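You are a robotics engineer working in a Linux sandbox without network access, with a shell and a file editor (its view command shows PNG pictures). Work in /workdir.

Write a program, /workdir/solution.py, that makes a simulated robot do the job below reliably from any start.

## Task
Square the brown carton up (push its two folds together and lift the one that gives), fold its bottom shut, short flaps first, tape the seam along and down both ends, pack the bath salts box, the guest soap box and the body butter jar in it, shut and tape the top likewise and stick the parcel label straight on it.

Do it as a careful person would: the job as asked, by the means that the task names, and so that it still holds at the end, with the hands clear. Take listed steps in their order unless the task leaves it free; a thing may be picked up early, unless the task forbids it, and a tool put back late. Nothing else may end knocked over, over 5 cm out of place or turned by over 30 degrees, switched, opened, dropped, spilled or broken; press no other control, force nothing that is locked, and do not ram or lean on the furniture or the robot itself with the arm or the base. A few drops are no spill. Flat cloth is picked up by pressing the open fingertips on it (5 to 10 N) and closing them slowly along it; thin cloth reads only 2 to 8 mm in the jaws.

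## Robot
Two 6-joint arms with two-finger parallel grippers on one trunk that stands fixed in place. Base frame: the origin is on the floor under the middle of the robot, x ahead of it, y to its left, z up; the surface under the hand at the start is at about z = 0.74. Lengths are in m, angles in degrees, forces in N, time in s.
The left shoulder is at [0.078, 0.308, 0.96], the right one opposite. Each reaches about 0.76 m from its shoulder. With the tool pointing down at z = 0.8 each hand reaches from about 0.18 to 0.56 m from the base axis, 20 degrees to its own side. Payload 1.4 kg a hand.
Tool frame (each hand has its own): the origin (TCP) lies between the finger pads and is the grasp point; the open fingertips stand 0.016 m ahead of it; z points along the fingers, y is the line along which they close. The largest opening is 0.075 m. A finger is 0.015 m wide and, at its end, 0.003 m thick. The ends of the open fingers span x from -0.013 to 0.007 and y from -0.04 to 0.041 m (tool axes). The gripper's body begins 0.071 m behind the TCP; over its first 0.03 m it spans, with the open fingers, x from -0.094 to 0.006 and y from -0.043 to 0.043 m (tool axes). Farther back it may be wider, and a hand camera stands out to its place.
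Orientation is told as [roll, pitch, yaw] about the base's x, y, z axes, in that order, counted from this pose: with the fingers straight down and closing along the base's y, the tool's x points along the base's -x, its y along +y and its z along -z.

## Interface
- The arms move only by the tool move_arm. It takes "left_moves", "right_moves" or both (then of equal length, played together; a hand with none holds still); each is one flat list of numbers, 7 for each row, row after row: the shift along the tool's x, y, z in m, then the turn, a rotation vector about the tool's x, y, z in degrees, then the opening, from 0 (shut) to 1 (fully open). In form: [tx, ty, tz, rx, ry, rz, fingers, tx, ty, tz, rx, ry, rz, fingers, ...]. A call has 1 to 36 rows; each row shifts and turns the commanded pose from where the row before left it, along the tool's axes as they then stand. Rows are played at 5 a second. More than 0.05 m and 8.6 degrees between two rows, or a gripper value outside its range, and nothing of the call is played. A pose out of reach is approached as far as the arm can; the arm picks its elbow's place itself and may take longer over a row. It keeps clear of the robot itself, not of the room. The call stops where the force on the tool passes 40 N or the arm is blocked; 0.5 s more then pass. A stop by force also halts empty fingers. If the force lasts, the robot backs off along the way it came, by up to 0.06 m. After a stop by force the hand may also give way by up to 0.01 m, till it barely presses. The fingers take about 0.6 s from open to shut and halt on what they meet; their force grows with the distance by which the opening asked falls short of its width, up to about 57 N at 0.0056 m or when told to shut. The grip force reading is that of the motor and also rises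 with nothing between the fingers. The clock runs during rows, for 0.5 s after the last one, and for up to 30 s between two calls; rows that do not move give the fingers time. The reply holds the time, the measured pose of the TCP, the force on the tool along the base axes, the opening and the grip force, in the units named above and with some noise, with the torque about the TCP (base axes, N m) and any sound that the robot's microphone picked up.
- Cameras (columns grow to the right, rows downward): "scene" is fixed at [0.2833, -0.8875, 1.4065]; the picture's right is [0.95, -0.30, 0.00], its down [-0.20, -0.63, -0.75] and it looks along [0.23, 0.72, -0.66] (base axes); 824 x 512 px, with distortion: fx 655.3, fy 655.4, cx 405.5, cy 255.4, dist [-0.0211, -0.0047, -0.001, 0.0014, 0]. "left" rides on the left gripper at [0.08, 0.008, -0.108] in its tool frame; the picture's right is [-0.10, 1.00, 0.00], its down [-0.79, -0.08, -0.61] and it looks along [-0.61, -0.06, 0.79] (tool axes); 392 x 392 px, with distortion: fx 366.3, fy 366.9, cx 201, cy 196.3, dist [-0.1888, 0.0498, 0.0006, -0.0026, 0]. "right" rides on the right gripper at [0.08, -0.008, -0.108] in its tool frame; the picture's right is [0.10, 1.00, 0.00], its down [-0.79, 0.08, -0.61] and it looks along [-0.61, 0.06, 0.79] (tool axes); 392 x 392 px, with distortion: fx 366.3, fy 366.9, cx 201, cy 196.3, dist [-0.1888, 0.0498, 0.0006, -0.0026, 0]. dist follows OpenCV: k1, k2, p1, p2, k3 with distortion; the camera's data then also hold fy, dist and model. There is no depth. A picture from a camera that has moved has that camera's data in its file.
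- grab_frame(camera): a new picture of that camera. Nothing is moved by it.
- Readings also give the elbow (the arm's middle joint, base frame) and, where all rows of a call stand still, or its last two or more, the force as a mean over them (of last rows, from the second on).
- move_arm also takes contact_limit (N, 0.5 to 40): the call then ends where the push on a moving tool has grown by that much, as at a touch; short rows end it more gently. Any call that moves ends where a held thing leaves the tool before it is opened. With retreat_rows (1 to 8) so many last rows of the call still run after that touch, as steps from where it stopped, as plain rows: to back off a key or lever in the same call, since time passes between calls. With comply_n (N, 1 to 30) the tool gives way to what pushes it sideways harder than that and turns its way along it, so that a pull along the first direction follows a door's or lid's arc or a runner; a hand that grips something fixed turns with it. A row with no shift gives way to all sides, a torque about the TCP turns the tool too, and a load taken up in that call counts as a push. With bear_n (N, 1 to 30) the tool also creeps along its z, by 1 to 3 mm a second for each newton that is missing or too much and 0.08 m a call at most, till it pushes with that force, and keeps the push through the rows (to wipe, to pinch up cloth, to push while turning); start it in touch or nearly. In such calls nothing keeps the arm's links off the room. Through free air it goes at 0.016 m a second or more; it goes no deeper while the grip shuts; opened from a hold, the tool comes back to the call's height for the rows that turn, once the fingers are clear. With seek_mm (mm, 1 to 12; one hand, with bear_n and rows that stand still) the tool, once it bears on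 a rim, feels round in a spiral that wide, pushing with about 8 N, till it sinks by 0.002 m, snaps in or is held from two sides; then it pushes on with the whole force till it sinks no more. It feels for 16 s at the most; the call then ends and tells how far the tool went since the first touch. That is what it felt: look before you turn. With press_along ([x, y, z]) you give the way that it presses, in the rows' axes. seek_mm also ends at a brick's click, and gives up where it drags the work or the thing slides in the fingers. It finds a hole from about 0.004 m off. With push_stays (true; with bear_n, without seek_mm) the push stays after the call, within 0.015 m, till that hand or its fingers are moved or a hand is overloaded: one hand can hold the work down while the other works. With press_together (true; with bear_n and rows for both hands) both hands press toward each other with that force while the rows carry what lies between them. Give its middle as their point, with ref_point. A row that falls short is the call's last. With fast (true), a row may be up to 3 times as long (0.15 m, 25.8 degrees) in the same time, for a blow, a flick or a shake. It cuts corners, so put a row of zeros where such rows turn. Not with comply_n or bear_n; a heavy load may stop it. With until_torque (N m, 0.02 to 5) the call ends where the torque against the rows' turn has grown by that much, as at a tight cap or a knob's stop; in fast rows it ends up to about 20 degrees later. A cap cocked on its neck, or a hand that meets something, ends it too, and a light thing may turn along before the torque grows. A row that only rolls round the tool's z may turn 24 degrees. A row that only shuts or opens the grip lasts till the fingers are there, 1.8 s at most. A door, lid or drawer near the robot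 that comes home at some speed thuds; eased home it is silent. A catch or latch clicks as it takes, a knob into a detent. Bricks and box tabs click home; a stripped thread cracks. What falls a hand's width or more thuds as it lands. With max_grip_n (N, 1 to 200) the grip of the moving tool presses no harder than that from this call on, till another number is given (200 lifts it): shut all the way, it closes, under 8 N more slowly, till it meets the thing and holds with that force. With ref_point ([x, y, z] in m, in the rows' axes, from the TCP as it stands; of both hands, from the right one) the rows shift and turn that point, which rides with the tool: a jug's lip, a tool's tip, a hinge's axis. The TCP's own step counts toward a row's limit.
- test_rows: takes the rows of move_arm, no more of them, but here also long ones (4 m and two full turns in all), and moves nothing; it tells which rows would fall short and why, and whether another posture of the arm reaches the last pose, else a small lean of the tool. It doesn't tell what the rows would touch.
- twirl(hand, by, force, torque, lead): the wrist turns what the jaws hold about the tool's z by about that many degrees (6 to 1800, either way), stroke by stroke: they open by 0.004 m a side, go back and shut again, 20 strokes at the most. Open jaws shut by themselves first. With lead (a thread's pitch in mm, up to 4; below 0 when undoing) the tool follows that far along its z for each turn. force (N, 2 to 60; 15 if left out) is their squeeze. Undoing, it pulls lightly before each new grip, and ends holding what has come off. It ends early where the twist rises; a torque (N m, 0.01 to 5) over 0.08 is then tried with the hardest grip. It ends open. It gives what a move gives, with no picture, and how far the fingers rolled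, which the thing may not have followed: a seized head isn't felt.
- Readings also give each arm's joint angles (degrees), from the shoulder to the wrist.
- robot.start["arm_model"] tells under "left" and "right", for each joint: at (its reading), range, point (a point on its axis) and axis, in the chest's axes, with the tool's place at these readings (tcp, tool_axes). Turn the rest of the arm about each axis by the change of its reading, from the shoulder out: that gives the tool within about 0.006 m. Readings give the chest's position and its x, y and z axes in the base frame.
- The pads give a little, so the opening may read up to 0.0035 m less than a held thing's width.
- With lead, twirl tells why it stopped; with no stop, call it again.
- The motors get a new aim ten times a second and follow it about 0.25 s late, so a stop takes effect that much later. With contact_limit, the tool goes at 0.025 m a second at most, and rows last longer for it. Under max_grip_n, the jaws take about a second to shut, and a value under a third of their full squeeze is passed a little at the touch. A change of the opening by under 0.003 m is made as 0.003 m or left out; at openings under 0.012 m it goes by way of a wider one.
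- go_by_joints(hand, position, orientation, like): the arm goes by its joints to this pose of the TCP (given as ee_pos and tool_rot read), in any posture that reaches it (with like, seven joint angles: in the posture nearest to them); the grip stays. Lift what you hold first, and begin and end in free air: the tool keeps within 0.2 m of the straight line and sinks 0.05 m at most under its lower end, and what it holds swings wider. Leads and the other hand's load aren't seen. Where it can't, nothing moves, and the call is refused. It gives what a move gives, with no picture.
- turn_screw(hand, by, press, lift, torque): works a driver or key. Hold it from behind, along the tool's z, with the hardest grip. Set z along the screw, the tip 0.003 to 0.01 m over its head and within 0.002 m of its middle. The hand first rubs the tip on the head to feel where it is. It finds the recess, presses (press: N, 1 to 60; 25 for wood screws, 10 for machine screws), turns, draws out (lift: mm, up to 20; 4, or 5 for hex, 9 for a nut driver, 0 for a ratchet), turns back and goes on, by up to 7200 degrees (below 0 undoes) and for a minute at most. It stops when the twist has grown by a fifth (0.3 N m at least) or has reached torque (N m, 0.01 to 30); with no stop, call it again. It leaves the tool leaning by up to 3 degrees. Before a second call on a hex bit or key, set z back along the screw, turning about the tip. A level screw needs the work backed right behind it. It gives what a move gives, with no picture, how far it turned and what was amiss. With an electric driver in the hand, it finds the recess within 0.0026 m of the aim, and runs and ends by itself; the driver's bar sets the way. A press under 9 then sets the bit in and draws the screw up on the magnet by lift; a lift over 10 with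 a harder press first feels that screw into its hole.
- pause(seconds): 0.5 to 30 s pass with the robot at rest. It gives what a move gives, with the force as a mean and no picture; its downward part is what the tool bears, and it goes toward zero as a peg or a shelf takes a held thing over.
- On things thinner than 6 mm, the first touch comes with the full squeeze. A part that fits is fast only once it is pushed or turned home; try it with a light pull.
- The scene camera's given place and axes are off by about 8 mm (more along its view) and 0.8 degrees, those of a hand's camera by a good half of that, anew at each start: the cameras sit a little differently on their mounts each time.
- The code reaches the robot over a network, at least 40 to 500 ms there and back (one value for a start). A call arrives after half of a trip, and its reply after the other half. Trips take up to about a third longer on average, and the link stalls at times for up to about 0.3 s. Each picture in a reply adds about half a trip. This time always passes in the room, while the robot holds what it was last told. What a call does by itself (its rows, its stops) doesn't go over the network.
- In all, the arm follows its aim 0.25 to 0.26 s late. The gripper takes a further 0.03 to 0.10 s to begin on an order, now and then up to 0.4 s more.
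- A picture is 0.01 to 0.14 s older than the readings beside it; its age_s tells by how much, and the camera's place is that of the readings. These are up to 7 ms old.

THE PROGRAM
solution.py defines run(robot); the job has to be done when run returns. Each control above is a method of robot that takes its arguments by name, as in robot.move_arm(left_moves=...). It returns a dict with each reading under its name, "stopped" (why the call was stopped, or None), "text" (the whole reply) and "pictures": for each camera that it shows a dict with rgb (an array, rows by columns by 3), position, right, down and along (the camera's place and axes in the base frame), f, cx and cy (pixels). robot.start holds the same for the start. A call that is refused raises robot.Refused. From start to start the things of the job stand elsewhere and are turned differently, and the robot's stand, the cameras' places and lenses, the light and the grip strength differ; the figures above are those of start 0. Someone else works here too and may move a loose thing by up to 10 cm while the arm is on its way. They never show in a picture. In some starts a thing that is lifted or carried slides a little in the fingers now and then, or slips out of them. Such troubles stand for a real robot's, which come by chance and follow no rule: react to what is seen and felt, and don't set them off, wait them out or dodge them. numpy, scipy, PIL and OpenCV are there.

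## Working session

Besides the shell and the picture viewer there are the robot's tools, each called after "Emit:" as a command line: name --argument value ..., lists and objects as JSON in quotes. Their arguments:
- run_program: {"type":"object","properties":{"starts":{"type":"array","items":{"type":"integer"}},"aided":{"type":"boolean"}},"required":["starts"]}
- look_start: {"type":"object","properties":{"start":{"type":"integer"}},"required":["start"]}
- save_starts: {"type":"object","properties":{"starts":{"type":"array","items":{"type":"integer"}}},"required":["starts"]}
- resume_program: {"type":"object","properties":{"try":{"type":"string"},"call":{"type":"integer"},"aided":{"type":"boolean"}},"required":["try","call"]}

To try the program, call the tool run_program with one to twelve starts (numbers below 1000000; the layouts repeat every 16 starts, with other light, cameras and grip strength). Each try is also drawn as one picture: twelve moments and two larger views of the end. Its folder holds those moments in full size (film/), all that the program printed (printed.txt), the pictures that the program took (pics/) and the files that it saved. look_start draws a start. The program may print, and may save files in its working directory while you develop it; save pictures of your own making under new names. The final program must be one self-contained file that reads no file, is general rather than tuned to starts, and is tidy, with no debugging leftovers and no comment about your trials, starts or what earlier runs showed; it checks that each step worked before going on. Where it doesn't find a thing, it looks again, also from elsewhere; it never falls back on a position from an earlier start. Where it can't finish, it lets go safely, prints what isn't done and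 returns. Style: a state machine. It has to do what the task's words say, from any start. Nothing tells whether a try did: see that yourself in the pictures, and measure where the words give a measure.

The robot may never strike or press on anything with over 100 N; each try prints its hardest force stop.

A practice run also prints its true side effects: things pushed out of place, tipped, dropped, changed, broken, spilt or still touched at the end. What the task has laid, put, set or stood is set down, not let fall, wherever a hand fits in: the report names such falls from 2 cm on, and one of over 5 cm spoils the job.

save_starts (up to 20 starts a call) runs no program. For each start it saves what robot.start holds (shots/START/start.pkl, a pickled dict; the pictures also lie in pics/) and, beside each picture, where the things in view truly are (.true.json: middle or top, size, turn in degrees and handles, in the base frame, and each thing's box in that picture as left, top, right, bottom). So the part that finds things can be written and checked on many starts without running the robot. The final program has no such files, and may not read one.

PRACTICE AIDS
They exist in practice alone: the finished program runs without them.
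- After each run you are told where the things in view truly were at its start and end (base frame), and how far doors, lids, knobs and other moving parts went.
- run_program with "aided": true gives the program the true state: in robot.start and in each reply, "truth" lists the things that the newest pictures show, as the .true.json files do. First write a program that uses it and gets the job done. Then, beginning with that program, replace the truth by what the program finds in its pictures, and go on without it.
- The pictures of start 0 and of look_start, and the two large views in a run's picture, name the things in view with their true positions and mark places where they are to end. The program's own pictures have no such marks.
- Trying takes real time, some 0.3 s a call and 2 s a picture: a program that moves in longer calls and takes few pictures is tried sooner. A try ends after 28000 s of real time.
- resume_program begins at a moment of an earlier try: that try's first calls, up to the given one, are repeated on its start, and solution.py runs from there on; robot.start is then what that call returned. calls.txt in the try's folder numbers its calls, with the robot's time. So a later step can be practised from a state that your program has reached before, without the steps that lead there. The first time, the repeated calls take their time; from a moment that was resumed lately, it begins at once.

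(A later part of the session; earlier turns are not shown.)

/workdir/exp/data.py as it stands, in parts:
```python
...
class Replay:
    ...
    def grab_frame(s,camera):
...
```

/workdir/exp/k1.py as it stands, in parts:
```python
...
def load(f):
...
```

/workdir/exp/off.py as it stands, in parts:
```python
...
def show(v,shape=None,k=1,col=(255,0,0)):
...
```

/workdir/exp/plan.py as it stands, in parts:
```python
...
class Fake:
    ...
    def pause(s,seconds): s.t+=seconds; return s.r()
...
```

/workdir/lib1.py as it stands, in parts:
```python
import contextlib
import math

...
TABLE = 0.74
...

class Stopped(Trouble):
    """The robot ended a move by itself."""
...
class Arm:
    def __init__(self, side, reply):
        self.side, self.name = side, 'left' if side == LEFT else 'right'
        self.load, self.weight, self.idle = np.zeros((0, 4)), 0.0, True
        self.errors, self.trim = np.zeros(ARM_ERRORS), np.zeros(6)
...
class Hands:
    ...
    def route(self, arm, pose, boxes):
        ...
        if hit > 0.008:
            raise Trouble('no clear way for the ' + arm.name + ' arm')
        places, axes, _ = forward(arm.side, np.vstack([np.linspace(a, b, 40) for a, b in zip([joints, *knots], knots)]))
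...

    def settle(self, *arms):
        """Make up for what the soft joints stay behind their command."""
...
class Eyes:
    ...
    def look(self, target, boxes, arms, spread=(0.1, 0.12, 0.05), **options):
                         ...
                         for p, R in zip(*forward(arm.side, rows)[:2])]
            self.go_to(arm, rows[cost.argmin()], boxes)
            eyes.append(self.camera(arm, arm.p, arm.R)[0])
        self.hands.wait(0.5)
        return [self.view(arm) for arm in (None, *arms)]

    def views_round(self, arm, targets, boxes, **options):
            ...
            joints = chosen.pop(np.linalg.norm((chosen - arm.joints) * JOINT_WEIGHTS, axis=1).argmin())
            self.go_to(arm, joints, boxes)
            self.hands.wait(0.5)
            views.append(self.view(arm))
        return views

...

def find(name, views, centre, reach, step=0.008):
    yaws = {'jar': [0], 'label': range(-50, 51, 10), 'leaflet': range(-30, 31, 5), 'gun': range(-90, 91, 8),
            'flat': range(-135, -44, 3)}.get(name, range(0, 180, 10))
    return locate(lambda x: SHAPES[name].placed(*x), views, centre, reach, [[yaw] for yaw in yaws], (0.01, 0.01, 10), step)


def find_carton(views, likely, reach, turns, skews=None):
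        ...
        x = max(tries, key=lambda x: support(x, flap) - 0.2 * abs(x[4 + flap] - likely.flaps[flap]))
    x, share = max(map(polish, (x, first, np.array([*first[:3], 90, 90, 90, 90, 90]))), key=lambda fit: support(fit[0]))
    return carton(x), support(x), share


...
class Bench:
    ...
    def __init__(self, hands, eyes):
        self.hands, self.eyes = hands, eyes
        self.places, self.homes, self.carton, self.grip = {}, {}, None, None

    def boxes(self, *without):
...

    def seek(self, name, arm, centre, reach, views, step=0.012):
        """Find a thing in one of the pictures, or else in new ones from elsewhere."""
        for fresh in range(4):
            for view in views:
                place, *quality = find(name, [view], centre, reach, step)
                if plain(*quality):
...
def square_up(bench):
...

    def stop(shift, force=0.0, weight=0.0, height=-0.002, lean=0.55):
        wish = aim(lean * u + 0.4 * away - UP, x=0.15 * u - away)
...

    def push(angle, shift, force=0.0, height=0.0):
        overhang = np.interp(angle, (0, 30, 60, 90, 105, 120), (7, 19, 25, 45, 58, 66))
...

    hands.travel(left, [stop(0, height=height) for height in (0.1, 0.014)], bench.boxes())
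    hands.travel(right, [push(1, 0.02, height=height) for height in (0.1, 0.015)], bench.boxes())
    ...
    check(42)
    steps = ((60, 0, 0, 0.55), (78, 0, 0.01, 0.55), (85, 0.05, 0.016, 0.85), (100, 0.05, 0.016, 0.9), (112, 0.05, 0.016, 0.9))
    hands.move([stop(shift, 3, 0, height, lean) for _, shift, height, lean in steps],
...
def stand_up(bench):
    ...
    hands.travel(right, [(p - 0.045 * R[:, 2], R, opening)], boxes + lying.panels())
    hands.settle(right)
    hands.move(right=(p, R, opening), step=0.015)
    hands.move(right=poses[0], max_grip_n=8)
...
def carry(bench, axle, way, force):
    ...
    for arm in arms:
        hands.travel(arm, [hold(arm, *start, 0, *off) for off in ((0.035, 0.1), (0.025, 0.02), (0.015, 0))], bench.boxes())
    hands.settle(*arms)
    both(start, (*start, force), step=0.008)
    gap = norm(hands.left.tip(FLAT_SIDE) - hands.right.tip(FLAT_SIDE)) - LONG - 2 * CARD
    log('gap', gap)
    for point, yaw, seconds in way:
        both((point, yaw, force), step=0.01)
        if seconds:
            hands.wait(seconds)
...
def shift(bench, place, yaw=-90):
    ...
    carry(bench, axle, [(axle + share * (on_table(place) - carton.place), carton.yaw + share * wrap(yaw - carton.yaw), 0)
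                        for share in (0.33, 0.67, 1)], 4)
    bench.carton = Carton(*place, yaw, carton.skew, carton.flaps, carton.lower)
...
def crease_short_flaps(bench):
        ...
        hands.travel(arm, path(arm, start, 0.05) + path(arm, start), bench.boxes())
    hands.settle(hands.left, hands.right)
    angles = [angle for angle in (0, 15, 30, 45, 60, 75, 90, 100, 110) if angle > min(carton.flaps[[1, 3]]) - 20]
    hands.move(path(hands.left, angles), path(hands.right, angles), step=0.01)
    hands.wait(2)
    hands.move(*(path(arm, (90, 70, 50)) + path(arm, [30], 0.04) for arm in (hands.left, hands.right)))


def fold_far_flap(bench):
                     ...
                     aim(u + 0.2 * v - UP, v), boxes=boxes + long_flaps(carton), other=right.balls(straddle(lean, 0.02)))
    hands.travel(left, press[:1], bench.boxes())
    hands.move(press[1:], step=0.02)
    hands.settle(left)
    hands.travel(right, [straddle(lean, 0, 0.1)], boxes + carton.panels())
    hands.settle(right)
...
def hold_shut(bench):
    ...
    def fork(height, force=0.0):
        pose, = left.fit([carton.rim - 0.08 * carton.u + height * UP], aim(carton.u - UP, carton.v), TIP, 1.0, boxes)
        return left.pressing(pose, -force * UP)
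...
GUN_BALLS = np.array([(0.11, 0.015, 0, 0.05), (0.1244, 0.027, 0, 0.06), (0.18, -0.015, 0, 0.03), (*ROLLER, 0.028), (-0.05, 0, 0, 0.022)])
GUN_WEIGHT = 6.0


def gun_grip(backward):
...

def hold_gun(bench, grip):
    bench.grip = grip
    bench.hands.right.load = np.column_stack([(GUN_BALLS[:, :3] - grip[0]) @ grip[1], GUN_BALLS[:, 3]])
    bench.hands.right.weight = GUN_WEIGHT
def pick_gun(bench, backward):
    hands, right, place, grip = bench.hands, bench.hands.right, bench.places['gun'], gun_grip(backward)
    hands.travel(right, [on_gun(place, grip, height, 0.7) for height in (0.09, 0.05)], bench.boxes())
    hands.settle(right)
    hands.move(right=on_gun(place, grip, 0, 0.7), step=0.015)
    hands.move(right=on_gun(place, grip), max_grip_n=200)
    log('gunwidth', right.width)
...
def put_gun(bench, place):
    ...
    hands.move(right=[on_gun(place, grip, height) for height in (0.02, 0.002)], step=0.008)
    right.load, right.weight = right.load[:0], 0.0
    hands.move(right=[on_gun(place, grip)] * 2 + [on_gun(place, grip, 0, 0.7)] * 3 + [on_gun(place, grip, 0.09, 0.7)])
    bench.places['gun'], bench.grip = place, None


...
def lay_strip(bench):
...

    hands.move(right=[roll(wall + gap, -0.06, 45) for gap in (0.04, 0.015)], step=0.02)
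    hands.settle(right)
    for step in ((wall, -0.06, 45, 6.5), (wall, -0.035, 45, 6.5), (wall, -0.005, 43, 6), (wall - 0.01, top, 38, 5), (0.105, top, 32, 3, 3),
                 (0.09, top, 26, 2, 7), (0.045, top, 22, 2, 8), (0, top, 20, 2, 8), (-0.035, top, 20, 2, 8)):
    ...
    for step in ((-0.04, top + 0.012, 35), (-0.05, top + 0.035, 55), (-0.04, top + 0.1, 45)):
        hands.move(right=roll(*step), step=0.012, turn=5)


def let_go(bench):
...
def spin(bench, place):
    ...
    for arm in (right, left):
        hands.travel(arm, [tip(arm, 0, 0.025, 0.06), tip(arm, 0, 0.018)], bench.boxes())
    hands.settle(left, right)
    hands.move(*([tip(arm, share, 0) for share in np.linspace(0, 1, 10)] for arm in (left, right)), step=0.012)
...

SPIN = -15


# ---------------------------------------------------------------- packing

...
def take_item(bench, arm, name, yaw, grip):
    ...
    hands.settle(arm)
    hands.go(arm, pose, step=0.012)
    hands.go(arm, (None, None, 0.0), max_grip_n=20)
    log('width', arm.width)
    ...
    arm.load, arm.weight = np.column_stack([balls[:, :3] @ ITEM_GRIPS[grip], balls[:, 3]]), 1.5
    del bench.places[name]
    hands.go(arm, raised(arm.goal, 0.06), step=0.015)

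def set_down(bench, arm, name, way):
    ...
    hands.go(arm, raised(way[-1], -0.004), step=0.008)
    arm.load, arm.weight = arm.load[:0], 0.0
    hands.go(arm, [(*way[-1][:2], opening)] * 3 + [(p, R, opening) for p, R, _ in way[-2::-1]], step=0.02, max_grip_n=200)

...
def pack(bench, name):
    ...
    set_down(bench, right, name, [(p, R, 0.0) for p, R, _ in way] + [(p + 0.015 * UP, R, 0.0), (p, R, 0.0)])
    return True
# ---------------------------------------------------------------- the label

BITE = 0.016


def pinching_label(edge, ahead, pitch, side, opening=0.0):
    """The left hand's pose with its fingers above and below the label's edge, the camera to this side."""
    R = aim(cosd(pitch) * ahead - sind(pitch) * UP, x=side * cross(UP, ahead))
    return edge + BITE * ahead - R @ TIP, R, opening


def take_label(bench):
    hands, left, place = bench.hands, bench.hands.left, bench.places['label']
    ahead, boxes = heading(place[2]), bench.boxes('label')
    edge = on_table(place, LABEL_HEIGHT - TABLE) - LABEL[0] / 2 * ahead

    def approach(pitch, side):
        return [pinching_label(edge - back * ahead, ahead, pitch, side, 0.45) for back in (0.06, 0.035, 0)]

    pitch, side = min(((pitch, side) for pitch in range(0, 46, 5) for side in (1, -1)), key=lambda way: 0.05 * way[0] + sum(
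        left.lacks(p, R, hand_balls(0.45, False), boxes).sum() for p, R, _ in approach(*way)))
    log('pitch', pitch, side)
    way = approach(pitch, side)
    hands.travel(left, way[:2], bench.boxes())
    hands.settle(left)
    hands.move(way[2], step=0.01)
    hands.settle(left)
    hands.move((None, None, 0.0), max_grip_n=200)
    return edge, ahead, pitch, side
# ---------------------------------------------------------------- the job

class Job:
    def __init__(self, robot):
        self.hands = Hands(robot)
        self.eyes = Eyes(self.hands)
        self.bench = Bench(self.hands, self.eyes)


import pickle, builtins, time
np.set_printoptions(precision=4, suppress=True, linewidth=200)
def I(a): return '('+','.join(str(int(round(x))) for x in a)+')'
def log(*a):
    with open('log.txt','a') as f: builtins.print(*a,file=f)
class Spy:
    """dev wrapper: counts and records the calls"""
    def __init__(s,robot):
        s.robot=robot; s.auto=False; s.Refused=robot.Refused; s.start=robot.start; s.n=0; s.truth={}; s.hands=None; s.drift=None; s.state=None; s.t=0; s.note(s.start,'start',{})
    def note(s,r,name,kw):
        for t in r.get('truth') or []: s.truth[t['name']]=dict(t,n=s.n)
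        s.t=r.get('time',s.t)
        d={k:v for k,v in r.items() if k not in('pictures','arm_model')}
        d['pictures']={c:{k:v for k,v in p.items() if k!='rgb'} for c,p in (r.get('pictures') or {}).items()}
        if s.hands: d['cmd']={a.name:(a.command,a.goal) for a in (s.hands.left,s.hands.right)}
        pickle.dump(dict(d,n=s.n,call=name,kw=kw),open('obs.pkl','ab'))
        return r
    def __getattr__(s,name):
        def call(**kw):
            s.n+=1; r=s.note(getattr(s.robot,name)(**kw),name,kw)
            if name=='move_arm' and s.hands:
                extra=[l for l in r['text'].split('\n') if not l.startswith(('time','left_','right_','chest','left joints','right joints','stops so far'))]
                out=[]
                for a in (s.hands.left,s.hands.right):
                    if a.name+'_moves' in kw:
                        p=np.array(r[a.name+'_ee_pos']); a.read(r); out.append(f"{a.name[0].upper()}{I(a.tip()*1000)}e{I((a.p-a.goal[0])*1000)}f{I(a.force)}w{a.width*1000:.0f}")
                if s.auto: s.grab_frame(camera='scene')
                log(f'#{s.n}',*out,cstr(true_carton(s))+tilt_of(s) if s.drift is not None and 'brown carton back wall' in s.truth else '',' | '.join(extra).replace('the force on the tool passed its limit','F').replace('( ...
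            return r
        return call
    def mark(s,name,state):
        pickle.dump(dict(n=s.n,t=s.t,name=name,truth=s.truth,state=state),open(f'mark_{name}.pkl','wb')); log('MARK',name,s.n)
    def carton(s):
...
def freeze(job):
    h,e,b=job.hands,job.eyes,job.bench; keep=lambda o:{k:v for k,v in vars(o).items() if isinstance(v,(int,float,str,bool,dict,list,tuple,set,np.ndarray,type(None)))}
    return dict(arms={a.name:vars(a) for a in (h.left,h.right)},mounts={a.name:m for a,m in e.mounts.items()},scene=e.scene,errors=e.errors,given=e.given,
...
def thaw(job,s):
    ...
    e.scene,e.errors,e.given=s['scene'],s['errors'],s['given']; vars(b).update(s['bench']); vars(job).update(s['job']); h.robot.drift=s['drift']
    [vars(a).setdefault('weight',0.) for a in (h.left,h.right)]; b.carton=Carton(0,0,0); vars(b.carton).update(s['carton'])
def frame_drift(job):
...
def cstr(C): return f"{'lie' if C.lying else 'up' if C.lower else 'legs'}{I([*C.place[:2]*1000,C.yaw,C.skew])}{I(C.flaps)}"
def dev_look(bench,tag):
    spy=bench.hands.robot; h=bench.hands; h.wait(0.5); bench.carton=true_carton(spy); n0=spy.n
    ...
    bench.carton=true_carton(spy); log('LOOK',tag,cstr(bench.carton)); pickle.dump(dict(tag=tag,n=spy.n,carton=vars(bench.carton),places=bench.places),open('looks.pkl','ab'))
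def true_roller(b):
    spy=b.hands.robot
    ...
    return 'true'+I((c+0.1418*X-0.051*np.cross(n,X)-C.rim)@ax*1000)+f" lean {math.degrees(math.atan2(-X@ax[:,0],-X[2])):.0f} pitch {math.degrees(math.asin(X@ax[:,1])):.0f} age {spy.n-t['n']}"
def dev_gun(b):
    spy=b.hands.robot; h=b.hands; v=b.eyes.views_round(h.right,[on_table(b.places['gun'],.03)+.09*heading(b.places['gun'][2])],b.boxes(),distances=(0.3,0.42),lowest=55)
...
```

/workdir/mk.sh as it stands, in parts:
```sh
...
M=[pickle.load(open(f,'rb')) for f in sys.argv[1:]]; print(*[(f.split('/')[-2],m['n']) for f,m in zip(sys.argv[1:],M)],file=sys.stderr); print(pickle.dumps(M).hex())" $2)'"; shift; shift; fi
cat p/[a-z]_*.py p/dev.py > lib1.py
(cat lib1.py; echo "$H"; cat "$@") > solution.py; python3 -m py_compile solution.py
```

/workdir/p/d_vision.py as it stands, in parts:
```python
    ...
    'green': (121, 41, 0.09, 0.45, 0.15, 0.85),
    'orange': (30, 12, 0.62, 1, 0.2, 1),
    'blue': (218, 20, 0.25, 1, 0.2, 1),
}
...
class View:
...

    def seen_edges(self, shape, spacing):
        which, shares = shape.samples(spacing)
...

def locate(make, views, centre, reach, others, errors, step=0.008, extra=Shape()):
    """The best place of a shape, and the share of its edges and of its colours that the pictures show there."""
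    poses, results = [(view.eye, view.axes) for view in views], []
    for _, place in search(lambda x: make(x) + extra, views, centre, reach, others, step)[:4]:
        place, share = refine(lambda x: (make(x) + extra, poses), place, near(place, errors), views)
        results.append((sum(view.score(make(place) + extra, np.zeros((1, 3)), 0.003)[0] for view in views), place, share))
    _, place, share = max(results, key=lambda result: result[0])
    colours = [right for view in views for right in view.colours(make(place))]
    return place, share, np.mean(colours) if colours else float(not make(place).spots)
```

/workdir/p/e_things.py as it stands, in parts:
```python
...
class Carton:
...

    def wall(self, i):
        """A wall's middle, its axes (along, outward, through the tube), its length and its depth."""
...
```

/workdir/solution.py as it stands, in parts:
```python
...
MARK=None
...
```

```bash
cd /workdir && python3 - <<'E'
def sub(f,*pairs):
    s=open(f).read()
    for a,b in zip(pairs[::2],pairs[1::2]):
        assert s.count(a)==1,(f,a,s.count(a)); s=s.replace(a,b)
    open(f,'w').write(s)
import inspect
open('ed.py','w').write('''def sub(f,*pairs):
    s=open('/workdir/'+f).read()
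    for a,b in zip(pairs[::2],pairs[1::2]):
        assert s.count(a)==1,(f,a,s.count(a)); s=s.replace(a,b)
    open('/workdir/'+f,'w').write(s)
def cut(f,a,b,new):
    """replace from a up to (not including) b; b=None: to the end"""
    s=open('/workdir/'+f).read(); assert s.count(a)==1,(f,a,s.count(a)); i=s.index(a); j=len(s) if b is None else s.index(b,i+1)
    open('/workdir/'+f,'w').write(s[:i]+new+s[j:])
''')
E
cp -r p p_old1
python3 - <<'E'
from ed import *
sub('p/a_geometry.py','import contextlib\n','import collections\nimport contextlib\n')
sub('p/d_vision.py',"""    'orange': (30, 12, 0.62, 1, 0.2, 1),\n""","",
'''    def seen_edges(self''','''    def saturation(self, points, shape):
        """At each point; not a number where it does not show."""
        pixels = self.project(points)
        rgb = self.lookup(self.rgb, pixels)
        return np.where((self.lookup(self.free, pixels) > 0) & ~shape.hides(self.eye, points), 1 - rgb.min(1) / (rgb.max(1) + 1), np.nan)

    def seen_edges(self''',
'''def locate(make, views, centre, reach, others, errors, step=0.008, extra=Shape()):
    """The best place of a shape, and the share of its edges and of its colours that the pictures show there."""
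    poses, results = [(view.eye, view.axes) for view in views], []
    for _, place in search(lambda x: make(x) + extra, views, centre, reach, others, step)[:4]:
        place, share = refine(lambda x: (make(x) + extra, poses), place, near(place, errors), views)
        results.append((sum(view.score(make(place) + extra, np.zeros((1, 3)), 0.003)[0] for view in views), place, share))
    _, place, share = max(results, key=lambda result: result[0])
    colours = [right for view in views for right in view.colours(make(place))]
''','''def locate(make, views, centre, reach, others, errors, step=0.008, screens=()):
    """The best place of a shape, and the share of its edges and of its colours that the pictures show there."""
    poses, results, extra = [(view.eye, view.axes) for view in views], [], Shape(solids=screens)
    for _, place in search(make, views, centre, reach, others, step)[:4]:
        place, share = refine(lambda x: (make(x) + extra, poses), place, near(place, errors), views)
        results.append((sum(view.score(make(place) + extra, np.zeros((1, 3)), 0.003)[0] for view in views), place, share))
    _, place, share = max(results, key=lambda result: result[0])
    colours = [right for view in views for right in view.colours(make(place) + extra)]
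''')
sub('p/f_eyes.py','''            self.go_to(arm, rows[cost.argmin()], boxes)
            eyes.append(self.camera(arm, arm.p, arm.R)[0])
        self.hands.wait(0.5)
        return [self.view(arm) for arm in (None, *arms)]
''','''            for row in rows[cost.argsort()[:4]]:
                with contextlib.suppress(NoWay):
                    self.go_to(arm, row, boxes)
                    break
            eyes.append(self.camera(arm, arm.p, arm.R)[0])
        return self.glance(*arms)

    def glance(self, *arms):
        self.hands.wait(0.5)
        return [self.view(arm) for arm in (None, *arms)]
''','''            self.go_to(arm, joints, boxes)
            self.hands.wait(0.5)
            views.append(self.view(arm))
''','''            with contextlib.suppress(NoWay):
                self.go_to(arm, joints, boxes)
                self.hands.wait(0.5)
                views.append(self.view(arm))
''','''def find(name, views, centre, reach, step=0.008):''','''def find(name, views, centre, reach, step=0.008, screens=(), height=0.0):''',
'''    return locate(lambda x: SHAPES[name].placed(*x), views, centre, reach, [[yaw] for yaw in yaws], (0.01, 0.01, 10), step)
''','''    shape = SHAPES[name].moved(height * UP, np.eye(3))
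    return locate(lambda x: shape.placed(*x), views, centre, reach, [[yaw] for yaw in yaws], (0.01, 0.01, 10), step, screens)
''','''    x, share = max(map(polish, (x, first, np.array([*first[:3], 90, 90, 90, 90, 90]))), key=lambda fit: support(fit[0]))
    return carton(x), support(x), share
''','''    tries = [x for x in (x, first) if min(x[[4, 6]]) < 78] + [np.array([*first[:3], 90, 90, 90, 90, 90])]
    x, share = max(map(polish, tries), key=lambda fit: support(fit[0]))
    return carton(x), support(x), share


def taped(views, carton, points):
    """Whether most of these points of the seam (in the carton's axes) have a fuller colour than the card beside them."""
    shape, gains = carton.shape(), []
    for view in views:
        for side in (-1, 1):
            tape, card = (view.saturation(carton.rim + (points + [0, side * aside, 0]) @ carton.axes.T, shape)
                          for aside in (0.012, 0.038))
            gains.append(tape - card)
    return (np.array(gains) > 0.09).any(0).mean() > 0.7
''')
sub('p/c_motion.py','''class Stopped(Trouble):''','''class NoWay(Trouble):
    """An arm finds no way through free air."""


class Stopped(Trouble):''',"raise Trouble('no clear way","raise NoWay('no clear way",
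'''    def settle(self, *arms):''','''    def draw_back(self, arm, height):
        """Let go and get clear after a step that failed."""
        arm.restart()
        arm.load, arm.weight = arm.load[:0], 0.0
        opening = min(arm.width / 0.075 + 0.2 * (arm.width > 0.001), 1.0)
        back = 0.02 * UP - 0.04 * arm.R[:, 2]
        with contextlib.suppress(Trouble):
            self.go(arm, [(None, None, opening)] * 3, max_grip_n=200)
        with contextlib.suppress(Trouble):
            self.go(arm, arm.backed(back, back + np.clip(height - arm.p[2], 0.05, 0.17) * UP), step=0.02)
        arm.idle = True

    def settle(self, *arms):''',
"self.load, self.weight, self.idle = np.zeros((0, 4)), 0.0, True","self.load, self.weight, self.idle, self.holds = np.zeros((0, 4)), 0.0, True, None")
sub('p/g_survey.py','''        self.places, self.homes, self.carton, self.grip = {}, {}, None, None
''','''        self.places, self.homes, self.carton, self.grip, self.views = {}, {}, None, None, []
''')
open('p/g_survey.py','a').write('''
''')
s=open('p/g_survey.py').read().rstrip('\n')+'''

    def see(self, name):
        """Look where a thing stands now, farther round if it is not where it was."""
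        old = self.places.get(name, self.homes[name])
        arms = (self.hands.right,) if name == 'gun' else (self.hands.left, self.hands.right)
        for attempt in range(5):
            target = on_table(old, 0.03) + 0.09 * heading(old[2]) * (name == 'gun') + 0.1 * heading(90 * attempt) * (attempt > 1)
            views = self.eyes.look(target, self.boxes(), arms, spread=(0.06, 0.06, 0.02), distances=(0.33, 0.5), lowest=55)
            place, *quality = find(name, views, old, 0.11 + 0.04 * attempt, screens=self.carton.panels())
            log('SEE', name, I((place - old) * [1000, 1000, 1]), np.round(quality, 2), true_miss(self, name, place))
            if plain(*quality):
                self.places[name] = place
                return
        raise Trouble('the ' + name + ' was not found')

    def confirm(self, name, arm):
        """With the hand about to touch a thing: has it been moved meanwhile?"""
        old = self.places[name]
        place, *quality = find(name, self.eyes.glance(arm), old, 0.11, screens=self.carton.panels())
        log('CONFIRM', name, I((place - old) * [1000, 1000, 1]), np.round(quality, 2), true_miss(self, name, place))
        if plain(*quality) and (norm((place - old)[:2]) > 0.012 or name != 'jar' and abs(wrap(place[2] - old[2], 180)) > 12):
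            self.places[name] = place
            raise Trouble('the ' + name + ' has been moved')

    def see_carton(self):
        """Look at the carton. If it is not about as expected, try the other ways in which it can stand or lie."""
        for _ in range(3):
            likely = self.carton
            self.views = views = self.eyes.look(likely.middle + 0.05 * UP, self.boxes(), (self.hands.right, self.hands.left),
                                                distances=(0.38, 0.56))
            carton, support, share = find_carton(views, likely, 0.11, range(-24, 25, 6))
            if share < 0.6 or support < 120:
                log('DOUBT', cstr(carton), round(support), round(share, 2))
                fits = [find_carton(views, Carton(*likely.place[:2], -90, 90, flaps, lower, lying), 0.2, turns, skews)
                        for flaps, lower in likely.ways()
                        for lying, turns, skews in ((True, range(-45, 46, 9), (FLAT_SKEW, 15, 30, 45, 65, 88)),
                                                    (False, range(-60, 120, 9), None))]
                carton, support, share = max([(carton, support, share), *fits], key=lambda fit: fit[1])
            log('CARTON', cstr(carton), round(support), round(share, 2), true_miss(self, 'carton', carton))
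            self.carton = carton
            if share >= 0.55 and support >= 120:
                return carton
            self.carton = likely
        raise Trouble('the carton was not found')

    def confirm_carton(self, *arms):
        """Settle the hands next to the carton: has it been moved meanwhile?"""
        self.hands.settle(*arms)
        views, old = self.eyes.glance(*arms), self.carton
        carton, support, share = find_carton(views, old, 0.11, range(-18, 19, 6))
        before = sum(view.support(old.shape()) for view in views)
        log('CONFIRM', cstr(carton), round(support), round(before), round(share, 2), true_miss(self, 'carton', carton))
        if share > 0.6 and support > before + 100 and norm(carton.place - old.place) > 0.02:
            self.carton = carton
            raise Trouble('the carton has been moved')


'''
open('p/g_survey.py','w').write(s)
sub('p/e_things.py','''    def wall(self, i):''','''    def ways(self):
        """The angles of upper and lower flaps that it may have, whichever end is up."""
        return {(tuple(self.flaps), self.lower), ((self.lower,) * 4, 90 * self.shut)} if self.shut != bool(self.lower) \\
            else [(self.flaps, self.lower)]

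    def wall(self, i):''')
cut('p/h_square.py','    def stop(shift','    def push(','''    def stop(shift, force=0.0, weight=0.0, height=0.0, lean=0.55):
        wish = aim(lean * u + 0.4 * away - UP, x=0.15 * u - away)
        pose, = left.fit([fold + (shift - 0.004) * u + (floor + height) * UP], wish, boxes=boxes)
        return left.pressing(pose, force * u - weight * UP)

''')
cut('p/h_square.py','    hands.travel(left, [stop(0, height=height)','    steps = ((60, 0, 0','''    start, floor = carton.skew if carton.skew > 8 else 1, 0.0
    hands.travel(left, [stop(0, height=height) for height in (0.1, 0.05)], bench.boxes())
    hands.travel(right, [push(start, 0.02, height=height) for height in (0.1, 0.05)], bench.boxes())
    bench.confirm_carton(left, right)
    hands.move(stop(0, height=0.012), push(start, 0.02, height=0.015), step=0.015)
    hands.settle(left, right)
    hands.move(stop(0, height=-0.004), push(start, 0.02), step=0.006)
    floor = np.clip(left.tip()[2] - TABLE - 0.001, -0.005, 0.008)
    hands.move([stop(0, 0, 5), stop(0, 4, 4)], [push(start, 0, 6), push(max(start, 8), 0, 11)], step=0.006)
    check(start)
    steps = [step for step in ((14, 14), (16, 22), (20, 28), (20, 28), (30, 22), (45, 9)) if step[0] > start + 4]
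    if steps:
        hands.move([stop(0, max(force - 6, 6), 4 * (angle < 45)) for angle, force in steps],
                   [push(angle, 0, force) for angle, force in steps], step=0.008)
        check(42)
''')
sub('p/h_square.py',"steps = ((60, 0, 0, 0.55), (78,","steps = ((max(start, 60), 0, 0.002, 0.55), (78,",
"step=0.012)\n\n\ndef stand_up","step=0.012)\n    bench.carton = Carton(*(carton.place + 0.05 * u)[:2], carton.yaw, 86, lying=True)\n\n\ndef stand_up",
'''    hands.settle(right)
    hands.move(right=(p, R, opening), step=0.015)''','''    bench.confirm_carton(right)
    hands.move(right=(p, R, opening), step=0.015)''',
'''        hands.travel(arm, [hold(arm, *start, 0, *off) for off in ((0.035, 0.1), (0.025, 0.02), (0.015, 0))], bench.boxes())
    hands.settle(*arms)
''','''        hands.travel(arm, [hold(arm, *start, 0, 0.035, 0.1)], bench.boxes())
    bench.confirm_carton(*arms)
    both((*start, 0, 0.025, 0.02), (*start, 0, 0.015))
    hands.settle(*arms)
''',
'''    log('gap', gap)
''','''    log('gap', gap)
    if abs(gap) > 0.025:
        raise Trouble('the carton is not between the hands')
''',
"for share in (0.33, 0.67, 1)], 4)","for share in (0.33, 0.67, 1)], 11 if carton.lower else 4)")
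sub('p/i_flaps.py','''    hands.settle(hands.left, hands.right)
''','''    bench.confirm_carton(hands.left, hands.right)
''','''+ path(arm, [30], 0.04) for arm in (hands.left, hands.right)))
''','''+ path(arm, [30], 0.04) for arm in (hands.left, hands.right)))
    carton.skew, carton.flaps[[1, 3]] = 90, 60
''','''    hands.travel(left, press[:1], bench.boxes())
''','''    hands.travel(left, press[:1], bench.boxes())
    bench.confirm_carton(left)
''','''    hands.settle(left)
    hands.move(pinch(start, slant, opening), step=0.015)''','''    (hands.settle if release else bench.confirm_carton)(left)
    hands.move(pinch(start, slant, opening), step=0.015)''')
sub('p/j_tape.py','''    hands.travel(right, [on_gun(place, grip, height, 0.7) for height in (0.09, 0.05)], bench.boxes())
    hands.settle(right)
''','''    hands.travel(right, [on_gun(place, grip, height, 0.7) for height in (0.09, 0.05)], bench.boxes())
    hands.settle(right)
    bench.confirm('gun', right)
''','''    hold_gun(bench, grip)
    del bench.places['gun']
''','''    hold_gun(bench, grip)
    right.holds = ('gun', bench.places.pop('gun'))
''','''    right.load, right.weight = right.load[:0], 0.0
    hands.move(right=[on_gun(place, grip)] * 2 + [on_gun(place, grip, 0, 0.7)] * 3 + [on_gun(place, grip, 0.09, 0.7)])
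    bench.places['gun'], bench.grip = place, None
''','''    right.load, right.weight, right.holds = right.load[:0], 0.0, None
    bench.places['gun'], bench.grip = place, None
    hands.move(right=[on_gun(place, grip)] * 2 + [on_gun(place, grip, 0, 0.7)] * 3 + [on_gun(place, grip, 0.09, 0.7)])
''','''    hands.move(right=[roll(wall + gap, -0.06, 45) for gap in (0.04, 0.015)], step=0.02)''','''    low = -0.05 if carton.lower else -0.06
    hands.move(right=[roll(wall + gap, low, 45) for gap in (0.04, 0.015)], step=0.02)''',"((wall, -0.06, 45, 6.5)","((wall, low, 45, 6.5)",
'''        hands.move(right=roll(*step), step=0.012, turn=5)
''','''        hands.move(right=roll(*step), step=0.012, turn=5)
    bench.carton = Carton(*carton.place[:2], carton.yaw, 90, [90] * 4, carton.lower)
''','''        hands.travel(arm, [tip(arm, 0, 0.025, 0.06), tip(arm, 0, 0.018)], bench.boxes())
''','''        hands.travel(arm, [tip(arm, 0, 0.025, 0.06)], bench.boxes())
    bench.confirm_carton(left, right)
    hands.move(tip(left, 0, 0.018), tip(right, 0, 0.018))
''','''

SPIN = -15
''','','GUN_WEIGHT = 6.0\n','GUN_WEIGHT = 6.0\nSPIN = -15\n')
sub('p/k_pack.py','''    hands.go(arm, pose, step=0.012)
''','''    bench.confirm(name, arm)
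    hands.go(arm, pose, step=0.012)
''',"    del bench.places[name]\n","    arm.holds = (name, bench.places.pop(name), arm.goal)\n",
"    arm.load, arm.weight = arm.load[:0], 0.0\n","    arm.load, arm.weight, arm.holds = arm.load[:0], 0.0, None\n",
"    return True\n","    return True\n\n\n")
open('p/l_label.py','w').write('''# ---------------------------------------------------------------- the label

BITE, LABEL_ASIDE = 0.016, -0.036
LAYING = ((-0.04, 0.11, 20), (-0.04, 0.065, 20), (-0.042, 0.055, 20), (-0.048, 0.04, 22), (-0.053, 0.025, 25), (-0.056, 0.012, 28))


def pinching_label(edge, ahead, pitch, side, opening=0.0):
    """The left hand's pose with its fingers above and below the label's edge, the camera to this side."""
    R = aim(cosd(pitch) * ahead - sind(pitch) * UP, x=side * cross(UP, ahead))
    return edge + BITE * ahead - R @ TIP, R, opening


def hanging_label(edge, yaw, pitch, droop):
    slopes = pitch + droop * (1 - np.linspace(1, 0, 7) ** 3)
    line = edge + np.cumsum([0 * UP] + [cosd(a) * heading(yaw) - sind(a) * UP for a in slopes], 0) * LABEL[0] / 7
    aside = LABEL[1] / 2 * heading(yaw + 90)
    return Shape(chain([*(line + aside), *(line - aside)[::-1]]), [], [('white', line[2:-1] + side * aside) for side in (-0.87, 0.87)])


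def label_spot(carton, along=0.0, height=0.0):
    return carton.rim + along * carton.u + LABEL_ASIDE * carton.v + (CARD / 2 + height) * UP


def take_label(bench):
    """Pinch the label's free end and peel it off, with a grip that serves for laying it too."""
    hands, left, carton, place = bench.hands, bench.hands.left, bench.carton, bench.places['label']
    ahead, boxes = heading(place[2]), bench.boxes('label', 'carton')
    edge = on_table(place, LABEL_HEIGHT - TABLE) - LABEL[0] / 2 * ahead

    def at(pitch, side, back, up=0.0, opening=0.0):
        return pinching_label(edge - back * ahead + up * UP, ahead, pitch, side, opening)

    def ease(way):
        poses = [at(*way, 0.06), at(*way, 0), at(*way, 0.05, 0.1)]
        poses += [pinching_label(label_spot(carton, *step[:2]), carton.u, step[2], way[1]) for step in LAYING]
        return min(0.02, *(left.margin(p, R, hand_balls(0.45, False), boxes) for p, R, _ in poses)) - 0.0002 * abs(way[0] - 6)

    way = max(((pitch, side) for pitch in range(0, 36, 5) for side in (1, -1)), key=ease)
    log('pitch', way, ease(way))
    hands.travel(left, [at(*way, back, 0, 0.45) for back in (0.06, 0.04)], bench.boxes())
    hands.settle(left)
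    bench.confirm('label', left)
    hands.move(at(*way, 0, 0, 0.45), step=0.01)
    hands.settle(left)
    hands.move(at(*way, 0), max_grip_n=200)
    hands.move([at(*way, *step) for step in ((0, 0.01), (0.005, 0.025), (0.015, 0.045), (0.03, 0.07), (0.05, 0.1))], step=0.008)
    left.load, left.holds = np.array([(0, 0, 0.06, 0.04), (0, 0.03, 0.08, 0.03), (0, -0.03, 0.08, 0.03)]), ('label', way[1])


def dab(bench, alongs, opening=0.0, other=None):
    """The right fingertips press on the label at these places."""
    hands, right, carton = bench.hands, bench.hands.right, bench.carton

    def finger(along, height, force=0.0):
        pose, = right.fit([label_spot(carton, along, height)], aim(-0.35 * carton.u - UP, carton.v, ), TIP, opening,
                          bench.boxes('carton'), other=other)
        return right.pressing(pose, -force * UP)

    hands.travel(right, [finger(alongs[0] + 0.02, 0.07)], bench.boxes())
    hands.settle(right)
    for along in alongs:
        hands.move(right=[finger(along, 0.015), finger(along, 0), finger(along, 0, 5), finger(along, 0, 5)], step=0.01)
        if other is None:
            hands.move(right=finger(along, 0.015), step=0.01)


def lay_label(bench):
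    """Line the hanging label up with the seam, and lower it till its free end sticks; that end is held as the fingers let go."""
    hands, left, right, carton, side = bench.hands, bench.hands.left, bench.hands.right, bench.carton, bench.hands.left.holds[1]
    shift, yaw = np.zeros(3), carton.yaw

    def hold(along, height, pitch, opening=0.0):
        return pinching_label(label_spot(carton, along, height) + shift, heading(yaw), pitch, side, opening)

    hands.travel(left, [hold(*LAYING[0])], bench.boxes())
    hands.settle(left)
    edge, pitch = label_spot(carton, *LAYING[0][:2]), LAYING[0][2]
    for _ in range(3):
        views = bench.eyes.look(edge + 0.06 * carton.u, bench.boxes(), (right,), spread=(0.04, 0.05, 0.02), distances=(0.25, 0.4))
        found, *quality = locate(lambda x: hanging_label([*x[:2], edge[2]], x[2], pitch, x[3]), views, edge, 0.025,
                                 [(yaw + turn, droop) for turn in range(-18, 19, 3) for droop in (10, 20, 30)], (0.01, 0.01, 8, 10), 0.004)
        log('HANG', I((found[:2] - edge[:2]) * 1000), I([found[2] - yaw, found[3]]), np.round(quality, 2), true_label(bench))
        if plain(*quality):
            break
    else:
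        left.load, left.holds = left.load[:0], None
        raise Trouble('the label is not in the fingers')
    shift[:2], yaw = edge[:2] - found[:2], 2 * yaw - found[2]
    hands.move([hold(*step) for step in LAYING[:2]], step=0.008)
    hands.settle(left)
    log('OVER', true_label(bench))
    left.load, left.holds = left.load[:0], None
    hands.move([hold(*step) for step in LAYING[2:]], step=0.008)
    dab(bench, [0.043], other=left.balls())
    hands.move([hold(*LAYING[-1], 0.15)] * 2, step=0.008)
    hands.move(left.backed(*(-back * carton.u + up * UP for back, up in ((0.01, 0), (0.024, 0.002), (0.04, 0.015), (0.08, 0.06)))), step=0.008)
    hands.move(right=right.backed(0.02 * UP, 0.07 * UP), step=0.015)


def press_label(bench):
    dab(bench, np.linspace(0.048, -0.048, 9))
    dab(bench, np.linspace(-0.048, 0.048, 5), 0.7)
    bench.hands.move(right=bench.hands.right.backed(0.07 * UP))


'''.replace('carton.v, )','carton.v)'))
open('p/z_job.py','w').write('''# ---------------------------------------------------------------- the job

class Job:
    """A state machine. Each state does one step; `judge` then looks at what came of it and chooses the next."""

    def __init__(self, robot):
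        self.hands = Hands(robot)
        self.eyes = Eyes(self.hands)
        self.bench = Bench(self.hands, self.eyes)
        self.arms = (self.hands.left, self.hands.right)
        self.to_pack = ['jar', 'soap', 'salts']
        self.undone = ['bottom', 'top', 'gun', 'label']
        self.gun_turned, self.goal, self.tries = False, None, collections.Counter()

    def run(self, state):
        while state:
            attempt = (state.__name__, len(self.undone), len(self.to_pack))
            self.tries[attempt] += 1
            if state != self.judge and self.tries[attempt] > 7:
                break
            try:
                state = state()
            except (Trouble, self.hands.robot.Refused) as trouble:
                print(state.__name__ + ':', trouble)
                state = self.recover

    def survey(self):
        self.bench.survey()
        return self.square

    def judge(self):
        for arm in self.arms:
            arm.idle = True
        carton = self.bench.see_carton()
        if carton.lying:
            return self.turn_over if carton.lower else self.square if carton.skew < 72 else self.stand
        if carton.lower and self.to_pack:
            return self.shift if self.misplaced(self.packing_place(), 0.04, 12) else self.pack
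        if carton.shut:
            return self.judge_tape(carton)
        if self.misplaced(self.bench.work_place(0.155), 0.025, 8):
            return self.shift
        near_flap, right_flap, far_flap, left_flap = carton.flaps
        if far_flap < 30:
            return self.short_flaps if min(left_flap, right_flap) < 42 else self.far_flap
        return self.near_flap if near_flap < 30 else self.tape

    def judge_tape(self, carton):
        """Each strip covers the right end and half of the seam."""
        top, end = dots(np.linspace(0.01, 0.11, 8), [0], 0.003), dots([0.125], [0], 0) - np.linspace(0.01, 0.03, 5)[:, None] * UP
        crosswise = abs(wrap(carton.yaw + 90, 180)) < 35
        right_top, left_top, right_end = (taped(self.bench.views, carton, points) for points in (top, top * [-1, 1, 1], end))
        log('TAPED', right_top, left_top, right_end)
        if not crosswise or right_top and right_end and not left_top:
            return self.spin
        if self.misplaced(self.bench.work_place(0.2), 0.07, 12):
            return self.shift
        if not (right_top and right_end):
            return self.tape
        side = 'top' if carton.lower else 'bottom'
        if side in self.undone:
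            self.undone.remove(side)
        return self.turn_over if side == 'bottom' else self.return_gun if 'gun' in self.undone else self.label

    def misplaced(self, place, distance, angle):
        self.goal, carton = place, self.bench.carton
        return norm(carton.place[:2] - place) > distance or abs(wrap(carton.yaw + 90, 180)) > angle

    def packing_place(self):
        return self.bench.work_place(max(0.18, self.bench.work_place(0)[1] + 0.23))

    def square(self):
        square_up(self.bench)
        return self.judge

    def stand(self):
        stand_up(self.bench)
        return self.judge

    def shift(self):
        shift(self.bench, self.goal)
        return self.judge

    def short_flaps(self):
        crease_short_flaps(self.bench)
        return self.judge

    def far_flap(self):
        fold_far_flap(self.bench)
        return self.judge

    def near_flap(self):
        turn_flat(self.bench, 0)
        return self.judge

    def tape(self):
        bench = self.bench
        bench.see('gun')
        if not self.gun_turned:
            bench.homes['gun'] = bench.places['gun']
            pick_gun(bench, backward=False)
            put_gun(bench, gun_rest(bench))
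            self.gun_turned = True
            return self.tape
        pick_gun(bench, backward=True)
        bring_gun(bench)
        hold_shut(bench)
        lay_strip(bench)
        let_go(bench)
        put_gun(bench, gun_rest(bench))
        return self.judge

    def spin(self):
        spin(self.bench, self.bench.work_place(0.2))
        return self.judge

    def turn_over(self):
        turn_over(self.bench, self.packing_place())
        return self.judge

    def pack(self):
        name = self.to_pack[0]
        self.bench.see(name)
        if pack(self.bench, name):
            self.to_pack.remove(name)
        return self.judge

    def return_gun(self):
        bench = self.bench
        bench.see('gun')
        miss = bench.places['gun'] - bench.homes['gun']
        if norm(miss[:2]) < 0.02 and abs(miss[2]) < 10:
            self.undone.remove('gun')
            return self.judge
        pick_gun(bench, backward=False)
        put_gun(bench, bench.homes['gun'])
        return self.return_gun

    def label(self):
        if not self.hands.left.holds:
            self.bench.see('label')
            take_label(self.bench)
        lay_label(self.bench)
        return self.press_label

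    def press_label(self):
        for arm in self.arms:
            arm.idle = True
        self.bench.see_carton()
        press_label(self.bench)
        self.undone.remove('label')
        return self.finish

    def finish(self):
        for arm in self.arms:
            self.hands.park(arm, self.bench.boxes())

    def recover(self):
        """Put back what the hands still hold, and draw them back."""
        bench = self.bench
        for arm in self.arms:
            if arm.holds and arm.holds[0] != 'label' and arm.width < 0.01:
                bench.places[arm.holds[0]], arm.holds = arm.holds[1], None
            if not arm.holds and not arm.idle:
                self.hands.draw_back(arm, bench.carton.rim[2] + 0.11 if bench.carton else TABLE)
        for arm in self.arms:
            if arm.holds:
                name, place, *pose = arm.holds
                arm.restart()
                self.hands.go(arm, arm.backed(0.02 * UP, 0.1 * UP), step=0.02)
                if name == 'gun':
                    put_gun(bench, place)
                elif name == 'label':
                    return self.label
                else:
                    bench.places[name] = place
                    set_down(bench, arm, name, [raised(pose[0], height) for height in (0.06, 0.015, 0)])
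        return self.judge if bench.carton else self.survey


def run(robot):
    job = Job(robot)
    job.run(job.survey)
''')
# dev
s=open('p/dev.py').read()
s=s[:s.index('def dev_look')]+s[s.index('def true_roller'):s.index('def dev_gun')]+'''def true_miss(b,n,p):
    spy=b.hands.robot
    if getattr(spy,'drift',None) is None: return ''
    if n=='carton':
        C=true_carton(spy); return 'miss'+I([*(p.place-C.place)[:2]*1000,wrap(p.yaw-C.yaw,180),p.skew-C.skew])+I(p.flaps-C.flaps)*(not C.lying)+('' if (p.lying,p.lower)==(C.lying,C.lower) else ' TRULY '+cstr(C))
    t=true_place(n,spy.truth); t=np.array([*ours(spy,[*t[:2],0])[:2],t[2]+spy.drift[2]]); return 'miss'+I([*(p-t)[:2]*1000,0 if n=='jar' else wrap(p[2]-t[2],180)])+f" tilt{spy.truth[TN[n]].get('tilt',0):.0f}"
def true_label(b):
    spy=b.hands.robot
    if getattr(spy,'drift',None) is None: return ''
    spy.grab_frame(camera='scene'); t=spy.truth['parcel label']; C=true_carton(spy)
    return 'label'+I((ours(spy,t['centre'])-C.rim)@C.axes*1000)+f" yaw{wrap(t['yaw']+spy.drift[2]-C.yaw+90,180):.1f} tilt{t['tilt']}"+I((np.array(t['foot_top_z'])-C.rim[2])*1000)
def in_carton(b):
    spy=b.hands.robot; C=true_carton(spy); log('IN',*[n+I((ours(spy,spy.truth[TN[n]]['centre'])-C.place)@C.axes*1000)+f"t{spy.truth[TN[n]].get('tilt',0)}" for n in ITEMS if TN[n] in spy.truth])
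def run(robot):
    global print
    import traceback
    print=lambda *a:(log('PRINT',*a),builtins.print(*[str(x)[:90] for x in a]))
    spy=Spy(robot); first='survey'
    if MARK: spy.start=dict(spy.pause(seconds=0.5),pictures={c:dict(position=[0,0,0],right=[1,0,0],down=[0,1,0],along=[0,0,1]) for c in('scene','left','right')})
    job=Job(spy); spy.hands=job.hands; spy.drift=None; count=[0]
    if MARK:
        M=min(pickle.loads(bytes.fromhex(MARK)),key=lambda m:.01*abs(m['t']-spy.t)+100*sum(norm(m['state']['arms'][a]['reading'][0]-spy.start[a+'_ee_pos']) for a in('left','right')))
        spy.truth.update({n:t for n,t in M['truth'].items() if n not in spy.truth}); thaw(job,M['state']); spy.n+=M['n']; first=FIRST or M['name'].split('-')[-1]
    def wrap_state(name):
        f=getattr(job,name)
        def state():
            if name!='survey' and job.bench.carton: spy.mark(f'{spy.n:04d}-{name}',freeze(job))
            log('==',name,spy.n,f't={spy.t:.0f}'); spy.auto=name in AUTO; count[0]+=name=='recover'
            if name in STOP or count[0]>TROUBLES: log('HALT'); spy.grab_frame(camera='scene'); return None
            try: nxt=f()
            except Trouble: spy.grab_frame(camera='scene'); raise
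            if name=='survey' and spy.truth: spy.drift=frame_drift(job); log('RES',errs(job.bench.places,spy.truth),spy.drift)
            if name=='judge' and job.bench.carton.lower and len(job.to_pack)<3 and not job.bench.carton.flaps.max()>30 and spy.drift is not None: in_carton(job.bench)
            if name=='finish': log('END',true_label(job.bench))
            return nxt
        state.__name__=name; setattr(job,name,state)
    for name in STATES: wrap_state(name)
    try: job.run(getattr(job,first))
    except Exception: log('CRASH',traceback.format_exc()); raise
STATES='survey judge square stand shift short_flaps far_flap near_flap tape spin turn_over pack return_gun label press_label finish recover'.split()
FIRST=None; AUTO=(); STOP=(); TROUBLES=4
'''
s=s.replace("open(f'mark_{name}.pkl','wb')); log('MARK',name,s.n)","open(f'mark_{name}.pkl','wb'))").replace("if isinstance(v,(int,float,str,bool,dict,list,tuple,set,np.ndarray,type(None)))}","if isinstance(v,(int,float,str,bool,dict,list,tuple,set,np.ndarray,type(None))) and k not in('views','arms')}")
s=s.replace("b.carton=Carton(0,0,0); vars(b.carton).update(s['carton'])","b.carton=Carton(0,0,0); vars(b.carton).update(s['carton']); b.carton.shut=b.carton.flaps.min()>89")
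open('p/dev.py','w').write(s)
E
sed -i 's/^(cat lib1.py; echo "$H"; cat "$@")/(cat lib1.py; echo "$H"; echo "$*")/' mk.sh; ./mk.sh; python3 -m pyflakes solution.py 2>/dev/null | head; tail -3 solution.py
```

```text
FIRST=None; AUTO=(); STOP=(); TROUBLES=4
MARK=None
```

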